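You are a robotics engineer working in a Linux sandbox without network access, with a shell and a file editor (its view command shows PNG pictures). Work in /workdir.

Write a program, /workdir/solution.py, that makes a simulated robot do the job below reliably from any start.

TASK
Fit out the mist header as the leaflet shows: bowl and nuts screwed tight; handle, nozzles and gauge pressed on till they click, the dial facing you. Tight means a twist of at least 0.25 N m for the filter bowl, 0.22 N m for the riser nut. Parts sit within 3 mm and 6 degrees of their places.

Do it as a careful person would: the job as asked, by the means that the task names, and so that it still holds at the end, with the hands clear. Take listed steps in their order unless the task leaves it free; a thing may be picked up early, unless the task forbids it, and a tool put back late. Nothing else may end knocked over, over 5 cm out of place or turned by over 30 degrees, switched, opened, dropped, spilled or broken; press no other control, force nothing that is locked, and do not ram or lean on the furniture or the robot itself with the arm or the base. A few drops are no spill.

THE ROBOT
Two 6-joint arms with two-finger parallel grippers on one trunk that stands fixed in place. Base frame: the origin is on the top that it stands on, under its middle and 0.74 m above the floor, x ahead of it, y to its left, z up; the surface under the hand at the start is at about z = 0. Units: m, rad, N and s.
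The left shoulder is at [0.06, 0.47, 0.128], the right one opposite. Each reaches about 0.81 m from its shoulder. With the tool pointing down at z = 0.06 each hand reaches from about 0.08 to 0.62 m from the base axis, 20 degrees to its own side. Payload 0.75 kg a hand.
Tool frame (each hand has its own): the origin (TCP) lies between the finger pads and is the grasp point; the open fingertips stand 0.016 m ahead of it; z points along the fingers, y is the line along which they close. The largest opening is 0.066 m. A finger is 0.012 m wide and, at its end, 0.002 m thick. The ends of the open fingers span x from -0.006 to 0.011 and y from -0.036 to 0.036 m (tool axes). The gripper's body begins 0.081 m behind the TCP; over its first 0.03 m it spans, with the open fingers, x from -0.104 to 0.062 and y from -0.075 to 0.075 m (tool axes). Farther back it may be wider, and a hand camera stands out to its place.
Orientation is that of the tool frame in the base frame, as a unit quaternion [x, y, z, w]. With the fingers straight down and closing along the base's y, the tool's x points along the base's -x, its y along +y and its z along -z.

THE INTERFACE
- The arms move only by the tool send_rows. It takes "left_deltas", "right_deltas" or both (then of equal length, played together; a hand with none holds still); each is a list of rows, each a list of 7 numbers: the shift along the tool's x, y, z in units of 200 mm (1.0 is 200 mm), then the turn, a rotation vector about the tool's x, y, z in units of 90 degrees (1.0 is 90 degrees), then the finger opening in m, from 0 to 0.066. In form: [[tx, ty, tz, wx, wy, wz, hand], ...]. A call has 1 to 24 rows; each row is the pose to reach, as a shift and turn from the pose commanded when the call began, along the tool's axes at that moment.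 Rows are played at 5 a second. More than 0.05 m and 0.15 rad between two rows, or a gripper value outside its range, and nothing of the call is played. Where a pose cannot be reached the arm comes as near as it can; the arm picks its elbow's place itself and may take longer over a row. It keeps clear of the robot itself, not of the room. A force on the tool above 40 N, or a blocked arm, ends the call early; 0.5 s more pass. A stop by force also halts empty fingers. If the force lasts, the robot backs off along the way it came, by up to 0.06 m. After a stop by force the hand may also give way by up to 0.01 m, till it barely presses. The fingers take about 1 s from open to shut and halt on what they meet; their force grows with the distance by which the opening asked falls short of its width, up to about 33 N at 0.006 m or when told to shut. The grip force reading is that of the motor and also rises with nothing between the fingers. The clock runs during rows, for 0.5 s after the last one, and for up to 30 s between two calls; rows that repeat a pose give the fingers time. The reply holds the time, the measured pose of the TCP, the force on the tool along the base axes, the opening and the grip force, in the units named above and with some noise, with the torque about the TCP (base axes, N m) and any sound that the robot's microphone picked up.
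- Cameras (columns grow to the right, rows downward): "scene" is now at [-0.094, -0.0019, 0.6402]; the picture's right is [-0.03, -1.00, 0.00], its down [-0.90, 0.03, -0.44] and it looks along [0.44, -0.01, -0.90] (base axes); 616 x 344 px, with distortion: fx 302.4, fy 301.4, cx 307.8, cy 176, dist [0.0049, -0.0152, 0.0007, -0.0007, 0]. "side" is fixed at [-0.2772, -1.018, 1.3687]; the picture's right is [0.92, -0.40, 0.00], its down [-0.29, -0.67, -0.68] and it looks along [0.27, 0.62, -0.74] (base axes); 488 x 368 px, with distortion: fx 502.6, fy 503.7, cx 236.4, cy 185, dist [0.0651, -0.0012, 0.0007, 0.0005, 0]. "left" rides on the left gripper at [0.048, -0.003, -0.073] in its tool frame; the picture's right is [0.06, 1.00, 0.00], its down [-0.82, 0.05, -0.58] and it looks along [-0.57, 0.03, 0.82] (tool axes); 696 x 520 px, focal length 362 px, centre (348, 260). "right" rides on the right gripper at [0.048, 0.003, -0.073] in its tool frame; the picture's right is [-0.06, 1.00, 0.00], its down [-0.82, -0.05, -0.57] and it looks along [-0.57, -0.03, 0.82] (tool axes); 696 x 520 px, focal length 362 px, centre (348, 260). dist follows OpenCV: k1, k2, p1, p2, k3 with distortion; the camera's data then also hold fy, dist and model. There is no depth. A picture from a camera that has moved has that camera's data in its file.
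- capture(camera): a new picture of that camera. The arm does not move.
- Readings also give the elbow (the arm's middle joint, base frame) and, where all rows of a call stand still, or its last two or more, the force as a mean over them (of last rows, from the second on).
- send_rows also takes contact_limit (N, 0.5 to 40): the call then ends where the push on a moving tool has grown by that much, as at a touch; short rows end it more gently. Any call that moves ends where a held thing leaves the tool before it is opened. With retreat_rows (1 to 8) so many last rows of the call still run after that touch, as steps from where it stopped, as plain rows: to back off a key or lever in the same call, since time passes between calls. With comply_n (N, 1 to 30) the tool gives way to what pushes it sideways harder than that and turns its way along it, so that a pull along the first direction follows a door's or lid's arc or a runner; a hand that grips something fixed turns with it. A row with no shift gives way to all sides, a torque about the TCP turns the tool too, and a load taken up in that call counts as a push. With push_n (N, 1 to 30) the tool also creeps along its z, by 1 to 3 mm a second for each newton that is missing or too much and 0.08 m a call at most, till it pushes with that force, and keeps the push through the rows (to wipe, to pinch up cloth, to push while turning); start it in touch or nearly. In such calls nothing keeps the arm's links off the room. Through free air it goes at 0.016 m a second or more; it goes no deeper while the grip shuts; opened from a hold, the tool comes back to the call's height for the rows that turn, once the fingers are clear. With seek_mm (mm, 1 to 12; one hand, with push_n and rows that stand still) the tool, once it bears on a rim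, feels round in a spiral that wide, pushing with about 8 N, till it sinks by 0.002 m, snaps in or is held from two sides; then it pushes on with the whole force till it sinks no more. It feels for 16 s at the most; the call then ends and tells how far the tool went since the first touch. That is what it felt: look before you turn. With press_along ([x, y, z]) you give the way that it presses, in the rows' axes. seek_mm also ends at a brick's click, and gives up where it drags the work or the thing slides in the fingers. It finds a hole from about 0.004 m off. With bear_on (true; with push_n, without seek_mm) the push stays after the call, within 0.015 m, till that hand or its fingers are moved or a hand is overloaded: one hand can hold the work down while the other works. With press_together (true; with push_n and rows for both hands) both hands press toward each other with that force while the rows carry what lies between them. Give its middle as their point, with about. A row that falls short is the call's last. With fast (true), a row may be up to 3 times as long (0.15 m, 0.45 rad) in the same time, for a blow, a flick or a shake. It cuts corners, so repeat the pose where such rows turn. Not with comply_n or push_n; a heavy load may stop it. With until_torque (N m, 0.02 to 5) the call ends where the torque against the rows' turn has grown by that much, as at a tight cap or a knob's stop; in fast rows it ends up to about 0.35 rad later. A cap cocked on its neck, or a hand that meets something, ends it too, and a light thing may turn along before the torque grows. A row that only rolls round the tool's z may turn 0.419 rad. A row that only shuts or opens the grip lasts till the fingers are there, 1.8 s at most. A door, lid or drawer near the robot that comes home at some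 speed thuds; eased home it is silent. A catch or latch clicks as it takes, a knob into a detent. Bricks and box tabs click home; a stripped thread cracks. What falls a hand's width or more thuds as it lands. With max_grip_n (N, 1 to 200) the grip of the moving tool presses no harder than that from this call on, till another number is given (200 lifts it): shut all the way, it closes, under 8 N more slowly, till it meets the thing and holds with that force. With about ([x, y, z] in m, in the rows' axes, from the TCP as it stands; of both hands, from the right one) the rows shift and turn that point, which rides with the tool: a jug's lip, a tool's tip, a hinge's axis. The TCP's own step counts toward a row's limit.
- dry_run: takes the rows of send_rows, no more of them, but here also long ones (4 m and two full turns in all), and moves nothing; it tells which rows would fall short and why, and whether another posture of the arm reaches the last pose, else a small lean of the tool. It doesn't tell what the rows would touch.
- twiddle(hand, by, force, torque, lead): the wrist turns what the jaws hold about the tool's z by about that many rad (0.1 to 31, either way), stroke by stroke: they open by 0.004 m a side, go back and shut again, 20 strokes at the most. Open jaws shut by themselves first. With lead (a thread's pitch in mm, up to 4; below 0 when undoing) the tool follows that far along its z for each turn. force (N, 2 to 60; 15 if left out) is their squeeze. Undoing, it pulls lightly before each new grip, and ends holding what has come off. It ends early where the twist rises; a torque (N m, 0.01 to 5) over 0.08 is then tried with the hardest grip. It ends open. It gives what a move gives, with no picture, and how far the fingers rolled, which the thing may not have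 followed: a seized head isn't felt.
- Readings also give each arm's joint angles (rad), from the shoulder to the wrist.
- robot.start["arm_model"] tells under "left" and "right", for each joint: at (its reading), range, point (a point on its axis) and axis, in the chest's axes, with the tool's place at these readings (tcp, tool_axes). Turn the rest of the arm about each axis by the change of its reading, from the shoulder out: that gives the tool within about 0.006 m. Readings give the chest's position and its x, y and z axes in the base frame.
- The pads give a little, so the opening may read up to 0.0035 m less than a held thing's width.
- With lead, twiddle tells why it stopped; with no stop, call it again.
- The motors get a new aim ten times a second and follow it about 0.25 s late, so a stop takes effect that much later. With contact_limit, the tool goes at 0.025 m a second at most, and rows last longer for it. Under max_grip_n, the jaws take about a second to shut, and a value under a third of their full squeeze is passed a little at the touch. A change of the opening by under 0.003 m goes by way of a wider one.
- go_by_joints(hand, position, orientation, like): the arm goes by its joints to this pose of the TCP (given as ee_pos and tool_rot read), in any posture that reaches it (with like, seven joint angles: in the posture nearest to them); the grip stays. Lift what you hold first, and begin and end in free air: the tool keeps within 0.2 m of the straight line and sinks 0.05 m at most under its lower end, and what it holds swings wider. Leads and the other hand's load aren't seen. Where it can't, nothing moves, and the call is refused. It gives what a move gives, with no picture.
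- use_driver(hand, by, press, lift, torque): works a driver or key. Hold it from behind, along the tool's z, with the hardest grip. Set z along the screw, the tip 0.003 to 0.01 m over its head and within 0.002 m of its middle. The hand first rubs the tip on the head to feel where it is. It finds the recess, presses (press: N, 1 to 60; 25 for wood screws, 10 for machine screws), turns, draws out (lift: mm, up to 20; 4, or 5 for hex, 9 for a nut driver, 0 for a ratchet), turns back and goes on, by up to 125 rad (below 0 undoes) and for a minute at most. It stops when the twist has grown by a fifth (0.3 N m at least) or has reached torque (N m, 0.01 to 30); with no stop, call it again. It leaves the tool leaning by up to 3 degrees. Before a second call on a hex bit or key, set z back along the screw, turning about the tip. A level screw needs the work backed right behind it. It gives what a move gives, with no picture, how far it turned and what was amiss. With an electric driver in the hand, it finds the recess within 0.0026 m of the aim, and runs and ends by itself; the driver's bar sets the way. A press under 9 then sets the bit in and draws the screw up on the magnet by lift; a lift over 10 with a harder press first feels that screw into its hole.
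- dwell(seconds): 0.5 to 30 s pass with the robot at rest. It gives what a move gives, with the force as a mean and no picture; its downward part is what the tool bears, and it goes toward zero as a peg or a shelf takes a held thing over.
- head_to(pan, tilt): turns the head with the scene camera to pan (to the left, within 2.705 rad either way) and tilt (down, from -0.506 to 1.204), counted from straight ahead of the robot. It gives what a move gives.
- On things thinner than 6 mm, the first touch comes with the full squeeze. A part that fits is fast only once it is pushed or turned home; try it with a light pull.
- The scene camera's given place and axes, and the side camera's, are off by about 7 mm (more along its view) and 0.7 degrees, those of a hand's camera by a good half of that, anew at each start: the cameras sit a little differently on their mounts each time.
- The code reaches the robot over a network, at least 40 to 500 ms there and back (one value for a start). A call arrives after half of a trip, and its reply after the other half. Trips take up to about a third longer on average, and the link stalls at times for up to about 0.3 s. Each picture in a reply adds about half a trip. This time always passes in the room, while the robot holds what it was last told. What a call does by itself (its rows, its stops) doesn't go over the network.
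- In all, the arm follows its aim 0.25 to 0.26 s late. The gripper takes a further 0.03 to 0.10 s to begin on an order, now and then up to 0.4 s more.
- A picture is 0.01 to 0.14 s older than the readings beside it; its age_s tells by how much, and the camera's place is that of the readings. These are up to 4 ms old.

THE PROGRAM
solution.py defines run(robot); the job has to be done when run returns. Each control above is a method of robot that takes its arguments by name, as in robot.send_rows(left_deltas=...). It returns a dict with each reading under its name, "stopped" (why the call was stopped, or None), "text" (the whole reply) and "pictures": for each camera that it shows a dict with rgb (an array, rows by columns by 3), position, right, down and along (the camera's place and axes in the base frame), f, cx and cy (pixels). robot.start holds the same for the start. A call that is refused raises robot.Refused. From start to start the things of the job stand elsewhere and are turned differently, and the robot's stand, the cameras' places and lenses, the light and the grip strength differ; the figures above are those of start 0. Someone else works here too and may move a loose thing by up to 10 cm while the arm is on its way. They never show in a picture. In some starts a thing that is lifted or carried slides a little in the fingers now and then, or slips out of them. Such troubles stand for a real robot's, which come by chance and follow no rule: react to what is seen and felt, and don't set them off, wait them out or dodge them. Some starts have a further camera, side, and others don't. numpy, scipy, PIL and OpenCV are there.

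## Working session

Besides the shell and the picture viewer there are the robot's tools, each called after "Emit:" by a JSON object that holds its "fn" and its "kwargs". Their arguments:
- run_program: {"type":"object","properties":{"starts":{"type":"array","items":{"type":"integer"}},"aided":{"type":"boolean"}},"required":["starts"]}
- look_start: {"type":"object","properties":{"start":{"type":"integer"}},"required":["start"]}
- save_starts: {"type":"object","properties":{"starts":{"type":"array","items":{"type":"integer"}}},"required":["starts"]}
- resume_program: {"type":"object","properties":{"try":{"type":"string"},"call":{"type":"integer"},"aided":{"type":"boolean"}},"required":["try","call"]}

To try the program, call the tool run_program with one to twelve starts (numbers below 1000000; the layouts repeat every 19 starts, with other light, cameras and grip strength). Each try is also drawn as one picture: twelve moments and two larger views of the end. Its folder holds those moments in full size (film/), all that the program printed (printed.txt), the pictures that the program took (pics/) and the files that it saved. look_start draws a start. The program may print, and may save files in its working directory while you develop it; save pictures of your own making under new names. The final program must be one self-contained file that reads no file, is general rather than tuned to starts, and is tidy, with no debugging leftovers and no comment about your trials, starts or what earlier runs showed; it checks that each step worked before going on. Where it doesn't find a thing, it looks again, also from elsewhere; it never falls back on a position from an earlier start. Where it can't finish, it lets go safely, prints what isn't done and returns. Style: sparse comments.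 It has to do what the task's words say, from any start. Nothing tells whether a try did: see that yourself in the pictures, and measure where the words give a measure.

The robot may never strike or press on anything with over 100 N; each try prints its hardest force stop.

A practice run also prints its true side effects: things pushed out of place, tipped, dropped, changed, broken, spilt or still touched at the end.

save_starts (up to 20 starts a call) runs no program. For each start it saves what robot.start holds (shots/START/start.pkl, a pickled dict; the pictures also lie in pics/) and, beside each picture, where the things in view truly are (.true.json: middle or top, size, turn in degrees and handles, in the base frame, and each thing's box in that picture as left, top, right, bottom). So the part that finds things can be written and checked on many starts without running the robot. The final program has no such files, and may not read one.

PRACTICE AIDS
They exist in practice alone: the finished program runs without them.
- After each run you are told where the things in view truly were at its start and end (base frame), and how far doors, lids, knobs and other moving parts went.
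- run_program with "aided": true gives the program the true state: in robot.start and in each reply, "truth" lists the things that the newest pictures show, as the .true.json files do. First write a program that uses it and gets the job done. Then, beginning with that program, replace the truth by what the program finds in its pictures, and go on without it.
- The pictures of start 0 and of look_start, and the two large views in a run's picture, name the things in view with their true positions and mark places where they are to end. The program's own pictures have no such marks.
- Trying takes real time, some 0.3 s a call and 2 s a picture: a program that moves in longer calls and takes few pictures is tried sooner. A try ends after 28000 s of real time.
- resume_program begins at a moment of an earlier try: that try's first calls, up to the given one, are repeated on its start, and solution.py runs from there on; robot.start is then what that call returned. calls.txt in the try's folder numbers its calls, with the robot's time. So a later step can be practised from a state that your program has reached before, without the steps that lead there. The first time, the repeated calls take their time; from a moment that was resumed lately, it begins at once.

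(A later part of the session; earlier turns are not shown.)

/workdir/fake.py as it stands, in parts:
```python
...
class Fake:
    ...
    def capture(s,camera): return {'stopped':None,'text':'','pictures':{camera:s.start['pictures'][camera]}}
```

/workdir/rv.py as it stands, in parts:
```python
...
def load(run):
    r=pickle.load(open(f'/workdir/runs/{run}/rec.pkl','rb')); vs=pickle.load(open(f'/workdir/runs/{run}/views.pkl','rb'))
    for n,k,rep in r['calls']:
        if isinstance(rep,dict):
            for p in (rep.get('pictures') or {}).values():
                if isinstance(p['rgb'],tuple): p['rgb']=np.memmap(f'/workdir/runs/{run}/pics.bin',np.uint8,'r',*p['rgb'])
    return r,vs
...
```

Emit:
{"fn": "run_program", "kwargs": {"starts": [107,108,109,110,111,112,113,114,115,116]}}

```text
start 107: the program ran to its end; ended at 1373 s after 737 calls; force stops 0; side effects: none; picture: runs/025_start107/film.png
truly, at the start (base frame, m): filter seal middle [0.263, 0.251, 0.021], turned -106.0 degrees; filter screen middle [0.182, 0.184, 0.039], turned 161.0 degrees; riser middle [0.173, -0.031, 0.056], turned -108.0 degrees; riser middle [0.159, -0.074, 0.056], turned -108.0 degrees; riser middle [0.146, -0.117, 0.056], turned -108.0 degrees; valve handle middle [0.493, 0.167, 0.01], turned 81.0 degrees; filter bowl middle [0.488, -0.179, 0.043], turned -84.0 degrees; pressure gauge middle [0.478, -0.299, 0.04], turned -73.0 degrees; riser nut middle [0.434, -0.51, 0.01], turned 123.0 degrees; mist nozzle middle [0.302, -0.211, 0.016], turned -135.0 degrees; riser nut middle [0.41, -0.368, 0.01], turned 8.0 degrees; mist nozzle middle [0.148, -0.32, 0.016], turned -35.0 degrees; riser nut middle [0.162, -0.25, 0.01], turned -70.0 degrees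; mist nozzle middle [0.582, -0.353, 0.016], turned -106.0 degrees; fittings block middle [0.17, -0.041, 0.011], turned -108.0 degrees; seal rest middle [0.263, 0.251, 0.009], turned -106.0 degrees
truly, at the end (base frame, m): filter seal middle [0.389, 0.055, 0.066], turned -61.0 degrees; filter screen middle [0.39, 0.055, 0.103], turned -124.0 degrees; riser middle [0.39, -0.24, 0.113], turned 176.0 degrees; riser middle [0.39, -0.1, 0.113], turned -169.0 degrees; riser middle [0.39, -0.17, 0.113], turned -169.0 degrees; valve handle middle [0.39, 0.14, 0.076], turned 90.0 degrees; filter bowl middle [0.39, 0.055, 0.111], turned 13.0 degrees; pressure gauge middle [0.39, -0.025, 0.1], turned -90.0 degrees; riser nut middle [0.39, -0.24, 0.078], turned 158.0 degrees; mist nozzle middle [0.39, -0.1, 0.167], turned 43.0 degrees; riser nut middle [0.39, -0.17, 0.078], turned 10.0 degrees; mist nozzle middle [0.39, -0.24, 0.167], turned -96.0 degrees; riser nut middle [0.39, -0.1, 0.078], turned -157.0 degrees; mist nozzle middle [0.39, -0.17, 0.167], turned 166.0 degrees; seal rest middle [0.262, 0.251, 0.009], turned -106.0 degrees
All parts are fitted.

start 108: the program ran to its end; ended at 1488 s after 860 calls; force stops 0; side effects: none; picture: runs/025_start108/film.png
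truly, at the start (base frame, m): filter seal middle [0.307, 0.442, 0.021], turned -107.0 degrees; filter screen middle [0.458, 0.261, 0.039], turned -53.0 degrees; riser middle [0.177, 0.074, 0.056], turned -74.0 degrees; riser middle [0.189, 0.031, 0.056], turned -74.0 degrees; riser middle [0.201, -0.012, 0.056], turned -74.0 degrees; valve handle middle [0.105, 0.33, 0.01], turned -57.0 degrees; filter bowl middle [0.172, 0.237, 0.043], turned -82.0 degrees; pressure gauge middle [0.334, 0.271, 0.04], turned 133.0 degrees; riser nut middle [0.354, -0.137, 0.01], turned -30.0 degrees; mist nozzle middle [0.138, -0.076, 0.016], turned 133.0 degrees; riser nut middle [0.4, -0.21, 0.01], turned -159.0 degrees; mist nozzle middle [0.197, -0.148, 0.016], turned -148.0 degrees; riser nut middle [0.38, -0.332, 0.01], turned 170.0 degrees; mist nozzle middle [0.191, -0.094, 0.016], turned 155.0 degrees; fittings block middle [0.179, 0.065, 0.011], turned -74.0 degrees; seal rest middle [0.307, 0.442, 0.009], turned -107.0 degrees
truly, at the end (base frame, m): filter seal middle [0.39, 0.255, 0.067], turned 150.0 degrees; filter screen middle [0.39, 0.255, 0.103], turned -82.0 degrees; riser middle [0.39, 0.029, 0.113], turned -30.0 degrees; riser middle [0.39, 0.1, 0.113], turned -15.0 degrees; riser middle [0.39, -0.04, 0.113], turned -120.0 degrees; valve handle middle [0.39, 0.34, 0.076], turned 90.0 degrees; filter bowl middle [0.39, 0.255, 0.111], turned -39.0 degrees; pressure gauge middle [0.39, 0.175, 0.1], turned -90.0 degrees; riser nut middle [0.39, -0.04, 0.078], turned -100.0 degrees; mist nozzle middle [0.39, 0.1, 0.167], turned 180.0 degrees; riser nut middle [0.39, 0.1, 0.078], turned -128.0 degrees; mist nozzle middle [0.39, -0.04, 0.167], turned -118.0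 degrees; riser nut middle [0.39, 0.03, 0.078], turned 24.0 degrees; mist nozzle middle [0.39, 0.03, 0.167], turned -175.0 degrees; seal rest middle [0.307, 0.442, 0.009], turned -107.0 degrees
All parts are fitted.

start 109: the program ran to its end; ended at 1636 s after 904 calls; force stops 1, the hardest at 40 N; side effects: none; picture: runs/025_start109/film.png
truly, at the start (base frame, m): filter seal middle [0.227, 0.171, 0.021], turned -103.0 degrees; filter screen middle [0.376, 0.4, 0.039], turned 86.0 degrees; riser middle [0.304, -0.066, 0.056], turned -82.0 degrees; riser middle [0.31, -0.11, 0.056], turned -82.0 degrees; riser middle [0.316, -0.155, 0.056], turned -82.0 degrees; valve handle middle [0.449, 0.281, 0.01], turned -176.0 degrees; filter bowl middle [0.323, 0.09, 0.043], turned -29.0 degrees; pressure gauge middle [0.206, -0.215, 0.04], turned -20.0 degrees; riser nut middle [0.265, -0.403, 0.01], turned -144.0 degrees; mist nozzle middle [0.382, -0.113, 0.016], turned 157.0 degrees; riser nut middle [0.144, -0.043, 0.01], turned -107.0 degrees; mist nozzle middle [0.519, -0.007, 0.016], turned -121.0 degrees; riser nut middle [0.105, -0.172, 0.01], turned -101.0 degrees; mist nozzle middle [0.504, -0.406, 0.016], turned 55.0 degrees; seal rest middle [0.227, 0.171, 0.009], turned -103.0 degrees; fittings block middle [0.305, -0.076, 0.011], turned -82.0 degrees
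truly, at the end (base frame, m): filter seal middle [0.439, 0.106, 0.066], turned -61.0 degrees; filter screen middle [0.44, 0.104, 0.103], turned 176.0 degrees; riser middle [0.44, -0.12, 0.113], turned -162.0 degrees; riser middle [0.439, -0.05, 0.113], turned -71.0 degrees; riser middle [0.44, -0.191, 0.113], turned -146.0 degrees; valve handle middle [0.44, 0.19, 0.076], turned 90.0 degrees; filter bowl middle [0.44, 0.105, 0.111], turned -21.0 degrees; pressure gauge middle [0.44, 0.025, 0.1], turned -90.0 degrees; riser nut middle [0.44, -0.05, 0.078], turned 68.0 degrees; mist nozzle middle [0.44, -0.191, 0.167], turned -38.0 degrees; riser nut middle [0.44, -0.19, 0.078], turned 152.0 degrees; mist nozzle middle [0.439, -0.05, 0.167], turned 179.0 degrees; riser nut middle [0.44, -0.12, 0.078], turned -157.0 degrees; mist nozzle middle [0.44, -0.12, 0.167], turned 39.0 degrees
All parts are fitted.

start 110: the program ran to its end; ended at 1320 s after 742 calls; force stops 0; side effects: none; picture: runs/025_start110/film.png
truly, at the start (base frame, m): filter seal middle [0.138, 0.281, 0.021], turned -126.0 degrees; filter screen middle [0.432, 0.109, 0.039], turned 166.0 degrees; riser middle [0.22, -0.116, 0.056], turned -90.0 degrees; riser middle [0.22, -0.161, 0.056], turned -90.0 degrees; riser middle [0.22, -0.206, 0.056], turned -90.0 degrees; valve handle middle [0.458, 0.326, 0.01], turned 77.0 degrees; filter bowl middle [0.198, 0.117, 0.043], turned 5.0 degrees; pressure gauge middle [0.424, 0.022, 0.04], turned 123.0 degrees; riser nut middle [0.147, 0.038, 0.01], turned 82.0 degrees; mist nozzle middle [0.494, -0.304, 0.016], turned -3.0 degrees; riser nut middle [0.136, -0.355, 0.01], turned 66.0 degrees; mist nozzle middle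 [0.377, -0.315, 0.016], turned -79.0 degrees; riser nut middle [0.261, -0.284, 0.01], turned 101.0 degrees; mist nozzle middle [0.418, -0.053, 0.016], turned -143.0 degrees; fittings block middle [0.22, -0.126, 0.011], turned -90.0 degrees; leaflet middle [0.573, -0.016, 0.133], turned -89.0 degrees
truly, at the end (base frame, m): filter seal middle [0.34, 0.106, 0.066], turned -65.0 degrees; filter screen middle [0.34, 0.106, 0.103], turned -163.0 degrees; riser middle [0.339, -0.19, 0.113], turned -151.0 degrees; riser middle [0.34, -0.049, 0.113], turned -151.0 degrees; riser middle [0.34, -0.12, 0.113], turned -136.0 degrees; valve handle middle [0.34, 0.19, 0.076], turned 90.0 degrees; filter bowl middle [0.34, 0.105, 0.111], turned 44.0 degrees; pressure gauge middle [0.34, 0.025, 0.1], turned -90.0 degrees; riser nut middle [0.34, -0.05, 0.078], turned 59.0 degrees; mist nozzle middle [0.339, -0.19, 0.167], turned -3.0 degrees; riser nut middle [0.34, -0.19, 0.078], turned -21.0 degrees; mist nozzle middle [0.34, -0.12, 0.167], turned -109.0 degrees; riser nut middle [0.34, -0.12, 0.078], turned 85.0 degrees; mist nozzle middle [0.34, -0.05, 0.167], turned 97.0 degrees; seal rest middle [0.138, 0.281, 0.009], turned -126.0 degrees
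All parts are fitted.

start 111: the program ran to its end; ended at 1537 s after 780 calls; force stops 0; side effects: none; picture: runs/025_start111/film.png
truly, at the start (base frame, m): filter seal middle [0.324, 0.36, 0.021], turned -85.0 degrees; filter screen middle [0.47, 0.138, 0.039], turned -162.0 degrees; riser middle [0.255, 0.01, 0.056], turned -86.0 degrees; riser middle [0.258, -0.035, 0.056], turned -86.0 degrees; riser middle [0.261, -0.08, 0.056], turned -86.0 degrees; valve handle middle [0.11, 0.05, 0.01], turned -151.0 degrees; filter bowl middle [0.249, 0.198, 0.043], turned 20.0 degrees; pressure gauge middle [0.334, 0.214, 0.04], turned 179.0 degrees; riser nut middle [0.108, -0.159, 0.01], turned 151.0 degrees; mist nozzle middle [0.292, -0.242, 0.016], turned 34.0 degrees; riser nut middle [0.254, -0.144, 0.01], turned 86.0 degrees; mist nozzle middle [0.183, -0.345, 0.016], turned -26.0 degrees; riser nut middle [0.507, -0.245, 0.01], turned -96.0 degrees; mist nozzle middle [0.175, -0.056, 0.016], turned 67.0 degrees; fittings block middle [0.256, 0.0, 0.011], turned -86.0 degrees; seal rest middle [0.324, 0.36, 0.009], turned -85.0 degrees
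truly, at the end (base frame, m): filter seal middle [0.389, 0.155, 0.066], turned -57.0 degrees; filter screen middle [0.389, 0.155, 0.103], turned -116.0 degrees; riser middle [0.39, 0.0, 0.113], turned -57.0 degrees; riser middle [0.39, -0.14, 0.113], turned -161.0 degrees; riser middle [0.39, -0.07, 0.113], turned -132.0 degrees; valve handle middle [0.39, 0.24, 0.076], turned 90.0 degrees; filter bowl middle [0.39, 0.155, 0.111], turned 99.0 degrees; pressure gauge middle [0.39, 0.075, 0.1], turned -90.0 degrees; riser nut middle [0.39, 0.0, 0.078], turned 130.0 degrees; mist nozzle middle [0.39, -0.14, 0.167], turned 5.0 degrees; riser nut middle [0.39, -0.14, 0.078], turned 47.0 degrees; mist nozzle middle [0.39, 0.0, 0.167], turned -175.0 degrees; riser nut middle [0.39, -0.07, 0.078], turned 164.0 degrees; mist nozzle middle [0.39, -0.07, 0.167], turned -7.0 degrees; seal rest middle [0.324, 0.36, 0.009], turned -85.0 degrees
All parts are fitted.

start 112: the program ran to its end; ended at 1419 s after 748 calls; force stops 0; side effects: none; picture: runs/025_start112/film.png
truly, at the start (base frame, m): filter seal middle [0.033, 0.265, 0.021], turned -75.0 degrees; filter screen middle [0.111, 0.146, 0.039], turned 44.0 degrees; riser middle [0.139, -0.013, 0.056], turned -94.0 degrees; riser middle [0.136, -0.058, 0.056], turned -94.0 degrees; riser middle [0.132, -0.103, 0.056], turned -94.0 degrees; valve handle middle [0.397, 0.363, 0.01], turned -112.0 degrees; filter bowl middle [0.009, 0.126, 0.043], turned 96.0 degrees; pressure gauge middle [0.206, 0.002, 0.04], turned 68.0 degrees; riser nut middle [0.185, -0.223, 0.01], turned -7.0 degrees; mist nozzle middle [0.238, -0.227, 0.016], turned 6.0 degrees; riser nut middle [0.402,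 -0.273, 0.01], turned -34.0 degrees; mist nozzle middle [0.439, -0.185, 0.016], turned 138.0 degrees; riser nut middle [0.389, 0.081, 0.01], turned -84.0 degrees; mist nozzle middle [0.386, 0.136, 0.016], turned 164.0 degrees; leaflet middle [0.55, 0.172, 0.133], turned -90.0 degrees; fittings block middle [0.138, -0.023, 0.011], turned -94.0 degrees
truly, at the end (base frame, m): filter seal middle [0.29, 0.206, 0.066], turned -32.0 degrees; filter screen middle [0.29, 0.204, 0.103], turned 103.0 degrees; riser middle [0.29, 0.05, 0.113], turned -22.0 degrees; riser middle [0.29, -0.091, 0.113], turned -155.0 degrees; riser middle [0.29, -0.02, 0.113], turned -156.0 degrees; valve handle middle [0.29, 0.29, 0.076], turned 90.0 degrees; filter bowl middle [0.29, 0.205, 0.111], turned -67.0 degrees; pressure gauge middle [0.29, 0.125, 0.1], turned -90.0 degrees; riser nut middle [0.29, -0.09, 0.078], turned -19.0 degrees; mist nozzle middle [0.29, -0.021, 0.167], turned -24.0 degrees; riser nut middle [0.29, -0.02, 0.078], turned -47.0 degrees; mist nozzle middle [0.29, -0.091, 0.167], turned 125.0 degrees; riser nut middle [0.29, 0.05, 0.078], turned -50.0 degrees; mist nozzle middle [0.29, 0.05, 0.167], turned -167.0 degrees; seal rest middle [0.033, 0.265, 0.009], turned -75.0 degrees
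All parts are fitted.

start 113: the program ran to its end; ended at 1360 s after 780 calls; force stops 0; side effects: none; picture: runs/025_start113/film.png
truly, at the start (base frame, m): filter seal middle [0.294, 0.342, 0.021], turned -97.0 degrees; filter screen middle [0.123, 0.204, 0.039], turned 130.0 degrees; riser middle [0.278, -0.132, 0.056], turned -96.0 degrees; riser middle [0.273, -0.176, 0.056], turned -96.0 degrees; riser middle [0.268, -0.221, 0.056], turned -96.0 degrees; valve handle middle [0.224, 0.171, 0.01], turned -152.0 degrees; filter bowl middle [0.474, 0.121, 0.043], turned -29.0 degrees; pressure gauge middle [0.477, -0.07, 0.04], turned 7.0 degrees; riser nut middle [0.462, -0.439, 0.01], turned 62.0 degrees; mist nozzle middle [0.417, -0.297, 0.016], turned 174.0 degrees; riser nut middle [0.133, -0.093, 0.01], turned -21.0 degrees; mist nozzle middle [0.17, -0.174, 0.016], turned -129.0 degrees; riser nut middle [0.485, -0.005, 0.01], turned -180.0 degrees; mist nozzle middle [0.474, -0.249, 0.016], turned 107.0 degrees; fittings block middle [0.277, -0.142, 0.011], turned -96.0 degrees; seal rest middle [0.294, 0.342, 0.009], turned -97.0 degrees
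truly, at the end (base frame, m): filter seal middle [0.389, 0.155, 0.066], turned -54.0 degrees; filter screen middle [0.389, 0.156, 0.103], turned -171.0 degrees; riser middle [0.39, -0.141, 0.113], turned -143.0 degrees; riser middle [0.39, -0.07, 0.113], turned -143.0 degrees; riser middle [0.39, 0.001, 0.113], turned -67.0 degrees; valve handle middle [0.39, 0.24, 0.076], turned 90.0 degrees; filter bowl middle [0.39, 0.155, 0.111], turned 9.0 degrees; pressure gauge middle [0.39, 0.075, 0.1], turned -90.0 degrees; riser nut middle [0.39, -0.14, 0.078], turned 95.0 degrees; mist nozzle middle [0.39, 0.001, 0.167], turned 122.0 degrees; riser nut middle [0.39, -0.07, 0.078], turned -107.0 degrees; mist nozzle middle [0.39, -0.07, 0.167], turned 155.0 degrees; riser nut middle [0.39, 0.0, 0.078], turned -132.0 degrees; mist nozzle middle [0.39, -0.141, 0.166], turned 86.0 degrees; seal rest middle [0.294, 0.343, 0.009], turned -96.0 degrees
All parts are fitted.

start 114: the program ran to its end; ended at 1345 s after 747 calls; force stops 0; side effects: none; picture: runs/025_start114/film.png
truly, at the start (base frame, m): filter seal middle [0.13, 0.313, 0.021], turned -97.0 degrees; filter screen middle [0.4, 0.292, 0.039], turned 160.0 degrees; riser middle [0.232, -0.005, 0.056], turned -98.0 degrees; riser middle [0.226, -0.049, 0.056], turned -98.0 degrees; riser middle [0.22, -0.094, 0.056], turned -98.0 degrees; valve handle middle [0.107, 0.18, 0.01], turned 167.0 degrees; filter bowl middle [0.133, 0.008, 0.043], turned -166.0 degrees; pressure gauge middle [0.064, -0.096, 0.04], turned -1.0 degrees; riser nut middle [0.168, -0.213, 0.01], turned -79.0 degrees; mist nozzle middle [0.316, -0.224, 0.016], turned -137.0 degrees; riser nut middle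 [0.378, -0.228, 0.01], turned -157.0 degrees; mist nozzle middle [0.322, -0.316, 0.016], turned 50.0 degrees; riser nut middle [0.423, -0.049, 0.01], turned -155.0 degrees; mist nozzle middle [0.473, -0.026, 0.016], turned 81.0 degrees; fittings block middle [0.231, -0.015, 0.011], turned -98.0 degrees; leaflet middle [0.604, 0.022, 0.133], turned -88.0 degrees
truly, at the end (base frame, m): filter seal middle [0.34, 0.205, 0.066], turned -53.0 degrees; filter screen middle [0.34, 0.205, 0.103], turned 159.0 degrees; riser middle [0.339, 0.05, 0.113], turned -40.0 degrees; riser middle [0.34, -0.09, 0.113], turned -158.0 degrees; riser middle [0.339, -0.02, 0.113], turned -144.0 degrees; valve handle middle [0.34, 0.29, 0.076], turned 90.0 degrees; filter bowl middle [0.34, 0.205, 0.111], turned -172.0 degrees; pressure gauge middle [0.34, 0.125, 0.1], turned -90.0 degrees; riser nut middle [0.34, -0.02, 0.078], turned -120.0 degrees; mist nozzle middle [0.339, -0.02, 0.167], turned 164.0 degrees; riser nut middle [0.34, 0.05, 0.078], turned 16.0 degrees; mist nozzle middle [0.34, -0.09, 0.167], turned 35.0 degrees; riser nut middle [0.34, -0.09, 0.078], turned -165.0 degrees; mist nozzle middle [0.339, 0.05, 0.167], turned 112.0 degrees; seal rest middle [0.13, 0.313, 0.009], turned -97.0 degrees
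All parts are fitted.

start 115: the program ran to its end; ended at 1511 s after 859 calls; force stops 0; side effects: none; picture: runs/025_start115/film.png
truly, at the start (base frame, m): filter seal middle [0.285, 0.44, 0.021], turned -78.0 degrees; filter screen middle [0.282, 0.322, 0.039], turned -128.0 degrees; riser middle [0.174, 0.069, 0.056], turned -115.0 degrees; riser middle [0.155, 0.028, 0.056], turned -115.0 degrees; riser middle [0.137, -0.013, 0.056], turned -115.0 degrees; valve handle middle [0.195, 0.225, 0.01], turned -156.0 degrees; filter bowl middle [0.41, 0.405, 0.043], turned 96.0 degrees; pressure gauge middle [0.509, -0.093, 0.04], turned -135.0 degrees; riser nut middle [0.343, -0.391, 0.01], turned 62.0 degrees; mist nozzle middle [0.4, -0.234, 0.016], turned 73.0 degrees; riser nut middle [0.017, -0.107, 0.01], turned 98.0 degrees; mist nozzle middle [0.402, 0.035, 0.016], turned -59.0 degrees; riser nut middle [0.247, -0.139, 0.01], turned 28.0 degrees; mist nozzle middle [0.121, -0.274, 0.016], turned -179.0 degrees; seal rest middle [0.285, 0.44, 0.009], turned -78.0 degrees; fittings block middle [0.17, 0.06, 0.011], turned -115.0 degrees
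truly, at the end (base frame, m): filter seal middle [0.34, 0.205, 0.066], turned -76.0 degrees; filter screen middle [0.341, 0.204, 0.103], turned -113.0 degrees; riser middle [0.339, 0.05, 0.113], turned -25.0 degrees; riser middle [0.34, -0.019, 0.113], turned 178.0 degrees; riser middle [0.34, -0.09, 0.113], turned -180.0 degrees; valve handle middle [0.34, 0.29, 0.076], turned -90.0 degrees; filter bowl middle [0.34, 0.205, 0.111], turned 120.0 degrees; pressure gauge middle [0.34, 0.125, 0.1], turned -90.0 degrees; riser nut middle [0.34, -0.09, 0.078], turned 80.0 degrees; mist nozzle middle [0.34, -0.019, 0.167], turned 103.0 degrees; riser nut middle [0.34, -0.02, 0.078], turned -166.0 degrees; mist nozzle middle [0.339, 0.05, 0.167], turned -42.0 degrees; riser nut middle [0.34, 0.05, 0.078], turned 66.0 degrees; mist nozzle middle [0.34, -0.09, 0.167], turned 122.0 degrees; seal rest middle [0.284, 0.44, 0.009], turned -78.0 degrees
All parts are fitted.

start 116: the program ran to its end; ended at 1198 s after 702 calls; force stops 0; side effects: none; picture: runs/025_start116/film.png
truly, at the start (base frame, m): filter seal middle [0.211, 0.289, 0.021], turned -101.0 degrees; filter screen middle [0.332, 0.108, 0.039], turned -164.0 degrees; riser middle [0.284, -0.149, 0.056], turned -91.0 degrees; riser middle [0.283, -0.194, 0.056], turned -91.0 degrees; riser middle [0.283, -0.239, 0.056], turned -91.0 degrees; valve handle middle [0.307, 0.317, 0.01], turned 109.0 degrees; filter bowl middle [0.172, 0.173, 0.043], turned -28.0 degrees; pressure gauge middle [0.18, -0.088, 0.04], turned 16.0 degrees; riser nut middle [0.555, -0.24, 0.01], turned -138.0 degrees; mist nozzle middle [0.345, -0.449, 0.016], turned -25.0 degrees; riser nut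 middle [0.16, -0.34, 0.01], turned 70.0 degrees; mist nozzle middle [0.174, -0.254, 0.016], turned -45.0 degrees; riser nut middle [0.399, -0.393, 0.01], turned -30.0 degrees; mist nozzle middle [0.464, -0.246, 0.016], turned -46.0 degrees; fittings block middle [0.283, -0.159, 0.011], turned -91.0 degrees; leaflet middle [0.604, 0.085, 0.133], turned -101.0 degrees
truly, at the end (base frame, m): filter seal middle [0.39, 0.105, 0.066], turned -57.0 degrees; filter screen middle [0.389, 0.105, 0.103], turned -163.0 degrees; riser middle [0.39, -0.051, 0.113], turned -92.0 degrees; riser middle [0.39, -0.19, 0.113], turned -152.0 degrees; riser middle [0.39, -0.12, 0.113], turned -136.0 degrees; valve handle middle [0.39, 0.19, 0.076], turned 90.0 degrees; filter bowl middle [0.39, 0.105, 0.111], turned 22.0 degrees; pressure gauge middle [0.39, 0.025, 0.1], turned -90.0 degrees; riser nut middle [0.39, -0.19, 0.078], turned -148.0 degrees; mist nozzle middle [0.39, -0.19, 0.167], turned -10.0 degrees; riser nut middle [0.39, -0.05, 0.078], turned -60.0 degrees; mist nozzle middle [0.39, -0.12, 0.167], turned -105.0 degrees; riser nut middle [0.39, -0.12, 0.078], turned -23.0 degrees; mist nozzle middle [0.39, -0.051, 0.167], turned -16.0 degrees; seal rest middle [0.211, 0.289, 0.009], turned -101.0 degrees
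All parts are fitted.
```

```bash
cd /workdir; cp -r src src_v4; cp solution.py sol_v4.py; ls runs/025_start109 | head; grep -n -i "stop\|force" runs/025_start109/calls.txt | cut -c1-260 | head -12; head -3 runs/025_start109/calls.txt | cut -c1-200; ls runs/025_start109/pics | wc -l; du -sh runs; df -h . | tail -1
```

```text
calls.txt
film
film.png
pics
printed.txt
solution.py
1 0.9 s go_by_joints
2 6.5 s send_rows
3 7.4 s send_rows
244
5.3G	runs
/dev/vda        252G  7.1G   75G   9% /
```

View /workdir/runs/025_start109/film.png

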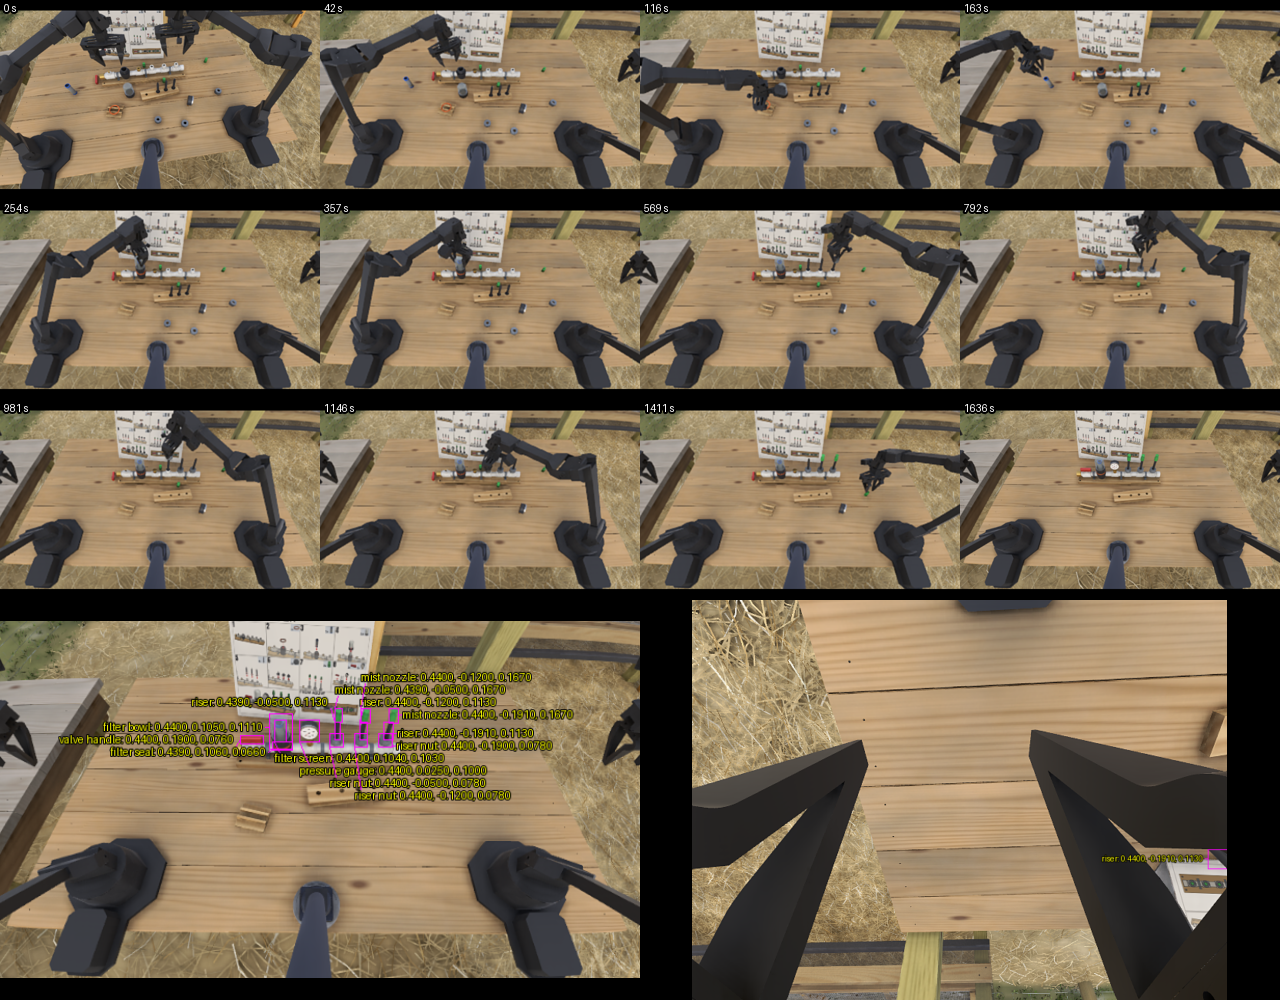

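```bash
cd /workdir && python3 - <<'E'
L=[l.split() for l in open('runs/025_start109/calls.txt')]
print(set(tuple(l[3:]) for l in L))
s='';p=0
for l in L:
    n,t=int(l[0]),float(l[1]); c={'go_by_joints':'g','send_rows':'s','capture':'C','head_to':'H'}[l[3]]
    d=t-p;p=t
    if n%20==1: s+='\n%d(%.0f): '%(n,t)
    s+=c+('%.0f'%d if d>2.5 else '')+' '
print(s)
E
ls runs/025_start109/pics | head -4
```

```text
{('capture',), ('send_rows',), ('head_to',), ('go_by_joints',)}

1(1): g s6 s g g s5 g H C s12 s g C s4 g C s5 g C s7 
21(52): s g s6 s g C s4 g C s5 g C s21 s g s6 s g C s4 
41(110): g C g s s s C s4 g C s C g g g g s s s s 
61(134): C s5 g C s g C g s s3 s4 g H C s7 s g C s g 
81(168): C s s s C s6 g C s C g g g g s s s s s s 
101(194): C s5 g C s g C g s3 s s C s4 g C s C g s s 
121(225): s s s s s s s s C s5 g C g s3 s6 s s s4 s3 s 
141(265): s3 s s s s s s s s s s s s3 s3 s s s s6 s5 s 
161(302): s4 s3 s3 s3 s s s s3 s s s s6 s5 s s5 s3 s3 s s s3 
181(353): s3 s s s s6 s5 s s5 s s s s s s s s s s s s 
201(390): s s s s s s s s5 s C s8 s g s6 s g C s g C 
221(428): s s s C s4 g C s C g g g g s s s s s C s7 
241(458): g C s g C g s s s C s6 g C s C g s s s s 
261(487): s C s4 g C s g C g s g s s C s3 g C s C g 
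281(513): g g g s s s s s C s18 s g C s3 g C s s s C 
301(558): s6 s g C s C g g g g s s s s s s s s s s 
321(581): s s4 C s5 g C g s4 s4 s s3 s3 s3 s3 s3 s s s s s6 
341(634): s5 s s3 s3 s s s s s4 s3 s3 s s s s s3 s3 s s s 
361(677): s6 s5 s s5 s4 s3 s3 s3 s s s s3 s s s s s s s s 
381(718): s s s s s s s s s s s s s4 s3 C s12 g C s3 g 
401(756): C g s s s C s6 g C s C g g s s s s s s s 
421(784): s s s s s s4 C s4 g C g g g s4 s5 s s3 s3 s3 s3 
441(827): s3 s s s s6 s5 s s4 s3 s3 s3 s3 s3 s s s6 s5 s s5 s3 
461(886): s3 s3 s3 s s s s6 s5 s s4 s s s s s s s s s s 
481(924): s s s s s s s s s s s s s s s s s3 s3 C s7 
501(954): g C s3 g C g s s s C s6 s3 g C s C g g g g 
521(982): s s s s s s s s s s s s s3 C s6 g C g s4 s3 
541(1016): s s4 s s s s3 s s4 s s s s3 s s4 s s s s3 s s5 
561(1059): s s s s3 s s4 s s s s s3 s s4 s s s s s3 s s4 
581(1098): s s s s3 s s5 s s s s3 s s4 s s s s3 s s4 s s 
601(1136): s s3 s s4 s s s s3 s s4 s s s s3 s s4 s s s s3 
621(1177): s s4 s s s s s s s s s s s s s s s s3 s s 
641(1201): s s s s s s s s s s s s s s s s s3 s3 C s14 
661(1241): s3 g C s g C s g g s s C s6 g C s C g s s 
681(1267): s s s s s s s s s C s14 s4 g C s6 g C g s g 
701(1308): g g s s C s8 s6 s g C s C s C g g g g s s 
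721(1340): s s s s s s s C s9 s g C s6 g C g g s s s 
741(1372): C s4 g s s9 s3 g C s s s s s C s7 g C s3 g C 
761(1413): g s g s s C s6 s3 g C s C g g g g s s s s 
781(1441): s s s s s s s C s9 s g s6 s g C s3 g C g s 
801(1476): g g g s s C s3 g C s s s s s C s3 g C s3 g 
821(1499): C g s s s C s4 g C s C g g g s s s s s s 
841(1524): s s s C s11 s g s6 s g C s g C s s s C s4 g 
861(1563): C s s s s s C s9 s g s6 s3 g C s g C g s s 
881(1603): s C s4 g C s C s s s s s s s s s s s s s 
901(1626): C s6 s g 
000_left.json
000_left.png
000_right.json
000_right.png
```

```bash
cd /workdir && ls runs/025_start109/pics | grep png | tail -32 | tr '\n' ' '; ls runs/025_start109/film; cat runs/025_start109/pics/$(ls runs/025_start109/pics | grep json | tail -20 | head -1)
```

```text
791_right.png 797_right.png 804_right.png 810_right.png 813_right.png 817_right.png 823_right.png 827_right.png 829_right.png 845_right.png 852_left.png 855_left.png 863_left.png 866_left.png 873_left.png 876_left.png 879_left.png 884_left.png 887_left.png 889_left.png 902_left.png 909_right.png 912_right.png 916_right.png 919_right.png 926_right.png 933_left.png 936_left.png 941_left.png 944_left.png 946_left.png 960_left.png 00_0s.png
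01_42s.png
02_116s.png
03_163s.png
04_254s.png
05_357s.png
06_569s.png
07_792s.png
08_981s.png
09_1146s.png
10_1411s.png
11_1636s.png
{"position": [0.4401, 0.2704, 0.1279], "right": [-0.1607, 0.9819, 0.1005], "down": [0.9198, 0.1122, 0.3758], "along": [0.3578, 0.1528, -0.9212], "f": 362.0, "cx": 348.0, "cy": 260.0, "age_s": 0.017}
```

```bash
cd /workdir && cat > pm.py <<'E'
import sys,os,json,cv2,numpy as np
run=sys.argv[1]; a,b=map(int,sys.argv[2:4])
L=[l.split() for l in open(f'runs/{run}/calls.txt')]
caps=[int(l[0]) for l in L if l[3]=='capture']
ps=sorted(p for p in os.listdir(f'runs/{run}/pics') if p.endswith('png') and not p.startswith('000'))
print(len(caps),len(ps))
ims=[]
for c,p in zip(caps,ps):
    if a<=c<=b:
        j=json.load(open(f'runs/{run}/pics/'+p[:-3]+'json')); print(c,p,j['position'],j['along'])
        im=cv2.resize(cv2.imread(f'runs/{run}/pics/'+p),(520,390)); cv2.putText(im,str(c),(5,20),0,.7,(0,255,255),2); ims.append(im)
while len(ims)%3: ims.append(ims[0]*0)
cv2.imwrite('view/a.png',np.vstack([np.hstack(ims[i:i+3]) for i in range(0,len(ims),3)]))
E
python3 pm.py 025_start109 729 760
```

```text
118 118
732 788_right.png [0.4611, -0.0992, 0.1734] [0.4564, 0.7083, -0.5385]
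735 791_right.png [0.4805, -0.0677, 0.1054] [0.4554, 0.7044, -0.5445]
741 797_right.png [0.4782, -0.0651, 0.1007] [0.4447, 0.71, -0.546]
748 804_right.png [0.3527, -0.4433, 0.084] [-0.3769, 0.7254, -0.576]
754 810_right.png [0.3548, -0.4437, 0.1069] [-0.3729, 0.721, -0.5841]
757 813_right.png [0.3192, -0.3784, 0.2082] [0.37, 0.0703, -0.9264]
760 817_right.png [0.2951, -0.3851, 0.1354] [0.3741, 0.0651, -0.9251]
```

View /workdir/view/a.png

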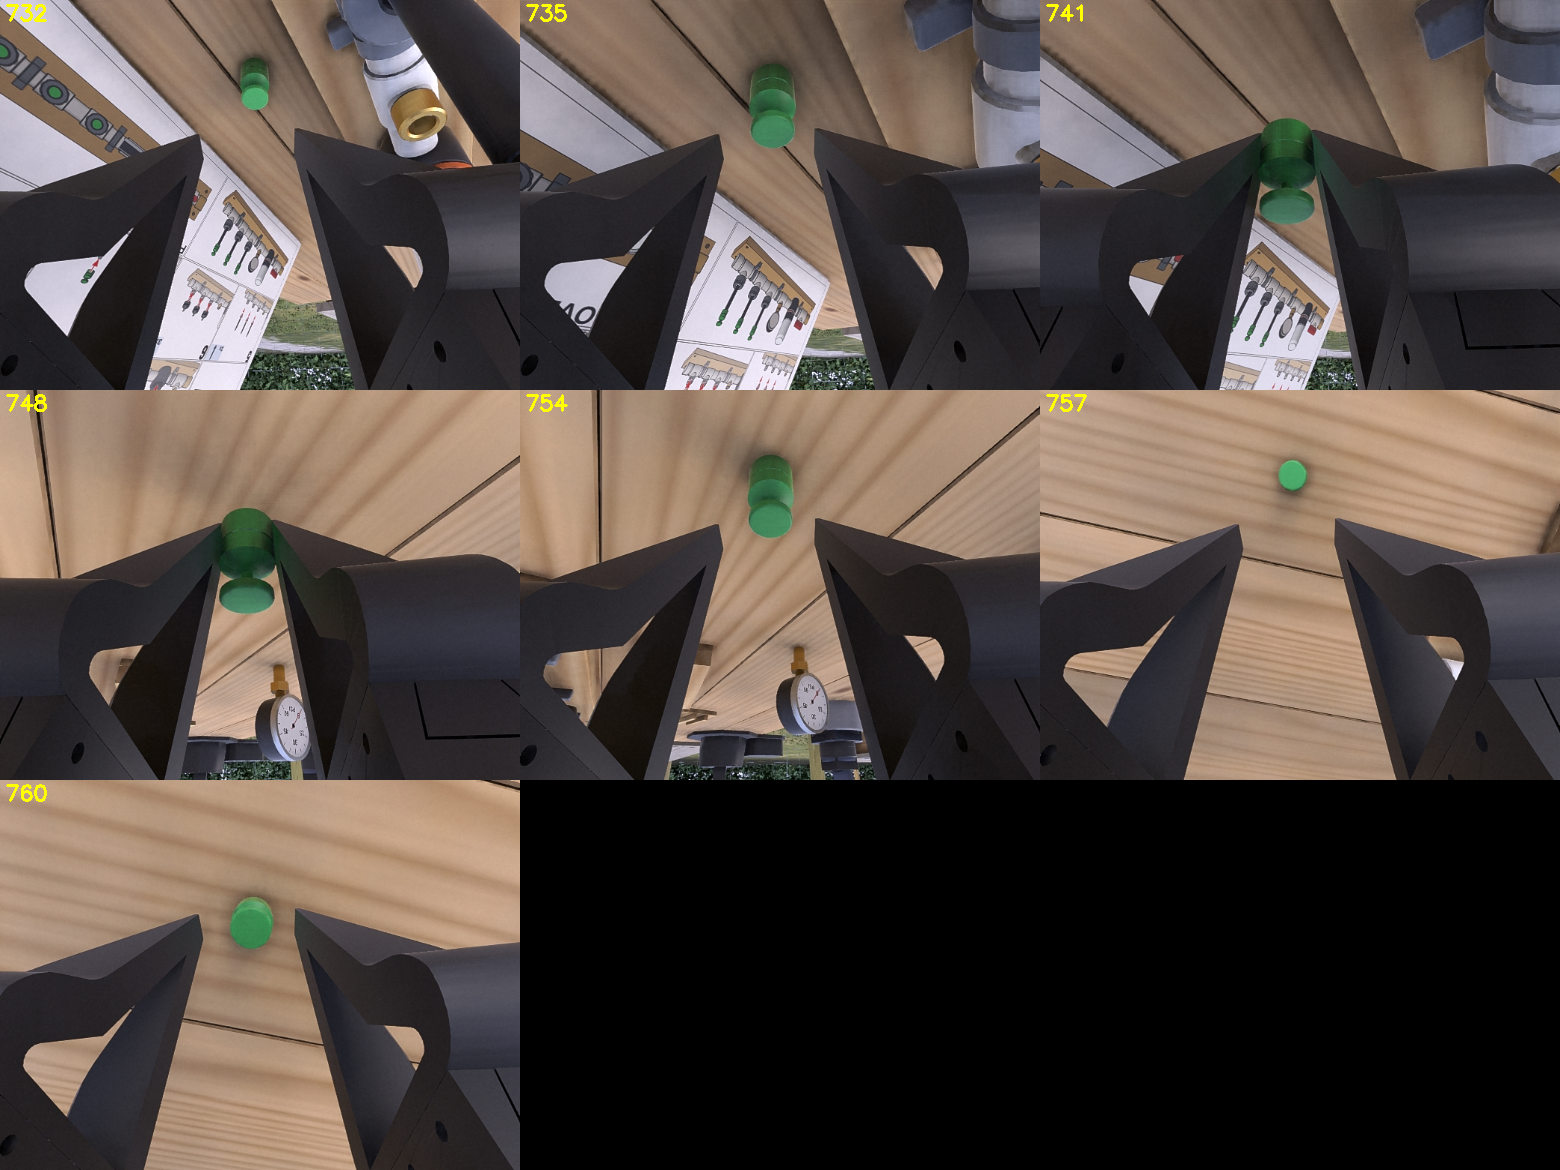

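```bash
cd /workdir && cat > solution.py <<'E'
def run(robot):
    print(robot.start["text"][:1500])
    for c in ("scene","right"):
        robot.capture(camera=c)
E
```

```text
(no output)
```

Emit:
{"fn": "resume_program", "kwargs": {"try": "025_start109", "call": 742}}

```text
start 109: the program ran to its end; ended at 1377 s after 2 calls; force stops 1, the hardest at 40 N; side effects: ml nozzle is still touched; ml riser is still touched; picture: runs/026_start109/film.png
truly, at the start (base frame, m): filter seal middle [0.227, 0.171, 0.021], turned -103.0 degrees; filter screen middle [0.376, 0.4, 0.039], turned 86.0 degrees; riser middle [0.304, -0.066, 0.056], turned -82.0 degrees; riser middle [0.31, -0.11, 0.056], turned -82.0 degrees; riser middle [0.316, -0.155, 0.056], turned -82.0 degrees; valve handle middle [0.449, 0.281, 0.01], turned -176.0 degrees; filter bowl middle [0.323, 0.09, 0.043], turned -29.0 degrees; pressure gauge middle [0.206, -0.215, 0.04], turned -20.0 degrees; riser nut middle [0.265, -0.403, 0.01], turned -144.0 degrees; mist nozzle middle [0.382, -0.113, 0.016], turned 157.0 degrees; riser nut middle [0.144, -0.043, 0.01], turned -107.0 degrees; mist nozzle middle [0.519, -0.007, 0.016], turned -121.0 degrees; riser nut middle [0.105, -0.172, 0.01], turned -101.0 degrees; mist nozzle middle [0.504, -0.406, 0.016], turned 55.0 degrees; seal rest middle [0.227, 0.171, 0.009], turned -103.0 degrees; fittings block middle [0.305, -0.076, 0.011], turned -82.0 degrees
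truly, at the end (base frame, m): filter seal middle [0.439, 0.106, 0.066], turned -61.0 degrees; filter screen middle [0.44, 0.104, 0.103], turned 176.0 degrees; riser middle [0.44, -0.12, 0.113], turned -162.0 degrees; riser middle [0.439, -0.051, 0.113], turned -71.0 degrees; riser middle [0.44, -0.191, 0.113], turned -146.0 degrees; valve handle middle [0.449, 0.281, 0.01], turned -176.0 degrees; filter bowl middle [0.44, 0.105, 0.111], turned -21.0 degrees; pressure gauge middle [0.206, -0.215, 0.04], turned -20.0 degrees; riser nut middle [0.44, -0.05, 0.078], turned 68.0 degrees; mist nozzle middle [0.44, -0.191, 0.167], turned -38.0 degrees; riser nut middle [0.44, -0.19, 0.078], turned 152.0 degrees; mist nozzle middle [0.497, -0.028, 0.115], turned -122.0 degrees; riser nut middle [0.44, -0.12, 0.078], turned -157.0 degrees; mist nozzle middle [0.44, -0.12, 0.167], turned 39.0 degrees; leaflet middle [0.693, 0.058, 0.133], turned -96.0 degrees; fittings block middle [0.305, -0.076, 0.011], turned -83.0 degrees
time: 1376.0
left_ee_pos: [0.1848, 0.5193, 0.2998]
left_tool_rot: [-0.047, 0.998, 0.031, -0.012]
left_force: [0.2, 0.4, 0.2]
left_ft_torque: [0.0, 0.01, 0.02]
left_finger_gap: 0.0587
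left_finger_force: 0.1
left_joint angles: [-0.279, -0.695, 0.0, 1.918, -0.07, 1.927, -0.211]
left_elbow: [-0.0809, 0.43, 0.3969]
right_ee_pos: [0.4956, -0.0278, 0.119]
right_tool_rot: [-0.482, 0.855, 0.095, 0.168]
right_force: [7.7, 7.5, 2.4]
right_ft_torque: [-0.17, 0.14, -0.15]
right_finger_gap: 0.018
right_finger_force: 28.0
right_joint angles: [0.761, 0.749, 0.0, 0.834, 0.106, 1.187, -0.286]
right_elbow: [0.2391, -0.299, 0.3069]
right joints allow a turn about the tool's z of: [3.316, -2.618]
chest position: [-0.0, 0.0, 0.128]
chest axes: [[1.0, -0.0001, 0.0], [0.0001, 1.0, 0.0], [0.0, 0.0, 1.0]]
head pan, tilt: [-0.002, 1.051]
stops so far: 1, the hardest at 40 N
stopped in row 7 (right hand): the force on the tool passed its limit at 40 N (the readings are from after the stop); the commanded pose is now the measured one
```

```bash
cd /workdir && cp sol_v4.py solution.py; ls runs/026_start109 runs/026_start109/pics
```

```text
runs/026_start109:
calls.txt
film
film.png
pics
printed.txt
solution.py

runs/026_start109/pics:
800_scene.json
800_scene.png
801_right.json
801_right.png
```

View /workdir/runs/026_start109/film.png

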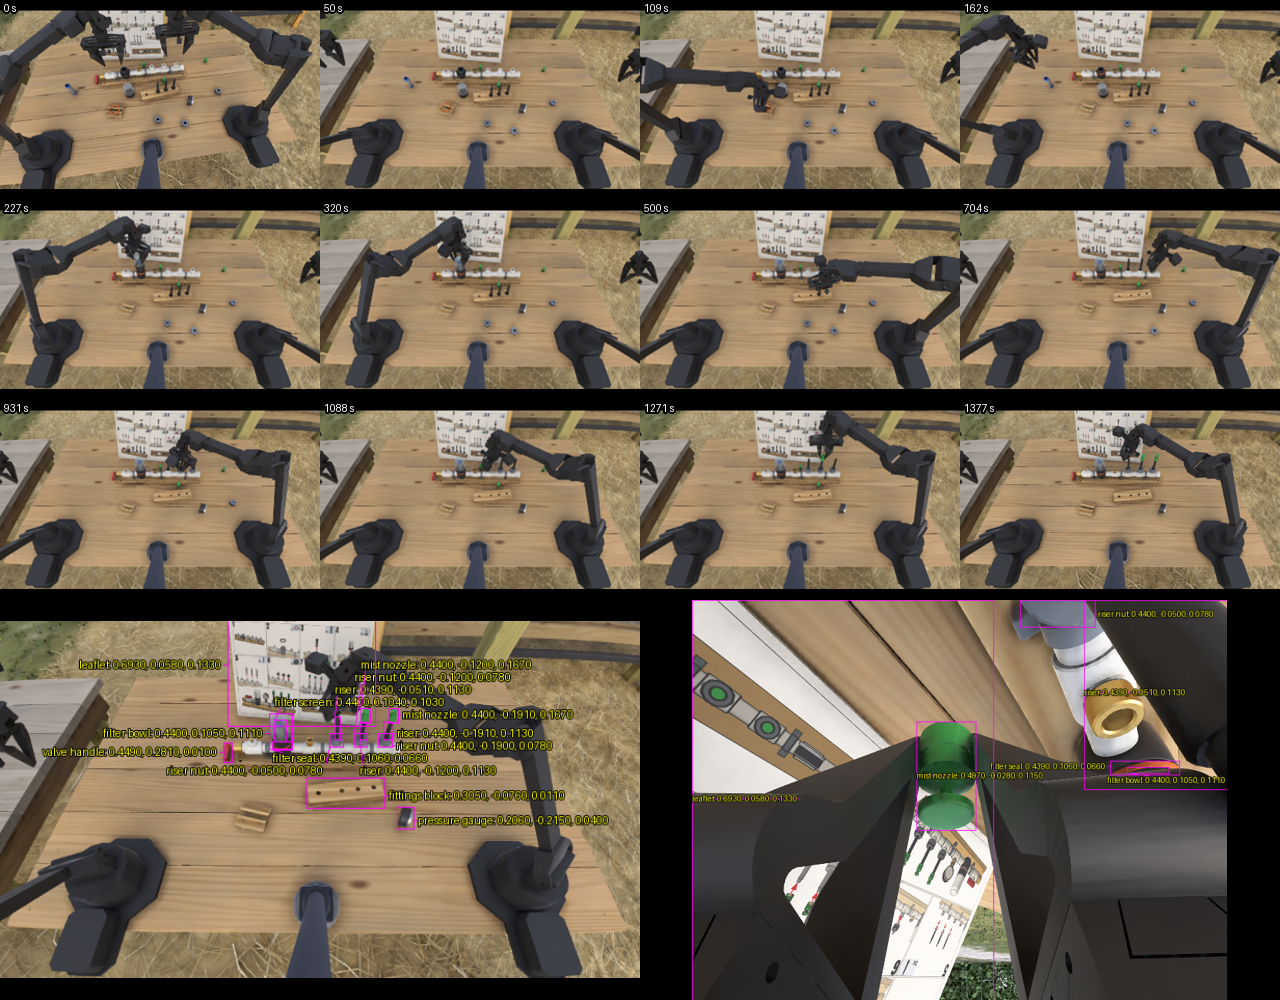

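```bash
cd /workdir && cat plan1.py | head -60; cat runs/025_start109/pics/797_right.json; ls shots | tr '\n' ' '
```

```text
from data import *
import time,sys
for s in map(int,sys.argv[1:]):
    t0=time.time(); st=pickle.load(open(f'shots/{s}/start.pkl','rb')); arms=[Arm(Fk(st),h) for h in('left','right')]; H=Hs[s]
    v=View(st['pictures']['scene']); H2=spot_header(v); B=Bench(H,H@inverse(H2)@spot_leaflet(v,H2)); P=Planner(B,arms); B.loose=[Thing(k,f) for k,f in things(s)]
    v.camera=H@inverse(H2)@v.camera; B.note_rest(v); B.note_block(v); o=f'{s}: '
    def tag(m): return f'{m.thing.kind.name[:3]}:{m.arm.hand[0]}{np.arcsin(-m.hold[2,0])/DEG:.0f}'
    for t in list(B.loose):
        if P.hemmed_in(t): m=P.relay(t,STEPS[t.kind]); t.frame=m.spot; o+='EARLY '+tag(m)+'>R(%.0f,%.0f) '%tuple(m.spot[:2,3]/MM)
    for k,xs in STEPS.items():
        xs=list(xs); n=0
        while xs:
            try: m=P.next_move(k,xs)
            except Trouble as e: o+=f'[{e}] '; break
            o+=tag(m); c=P.taking(m.thing,m.arm,m.hold)[0]
            if c>2.5: o+='!%.0f'%c
            if m.x is None:
                m.thing.frame=m.spot; o+='>R(%.0f,%.0f) '%tuple(m.spot[:2,3]/MM); n+=1
                if n>3: break
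                continue
            B.loose.remove(m.thing); m.thing.frame=B.seat(k,m.x)
            if k.tight: arm,l,a,b,_=P.stroke(k,m.thing.frame); o+='(%s%.0f,%.1f)'%(arm.hand[0],l/DEG,b-a)
            B.fitted.append(m.thing); xs.remove(m.x); o+=' '
    print(o,round(time.time()-t0),flush=True)
{"position": [0.4782, -0.0651, 0.1007], "right": [-0.841, 0.5408, 0.0182], "down": [0.3081, 0.4511, 0.8376], "along": [0.4447, 0.71, -0.546], "f": 362.0, "cx": 348.0, "cy": 260.0, "age_s": 0.046}0 1 10 11 12 13 14 15 16 17 18 2 3 4 5 6 7 8 9 
```

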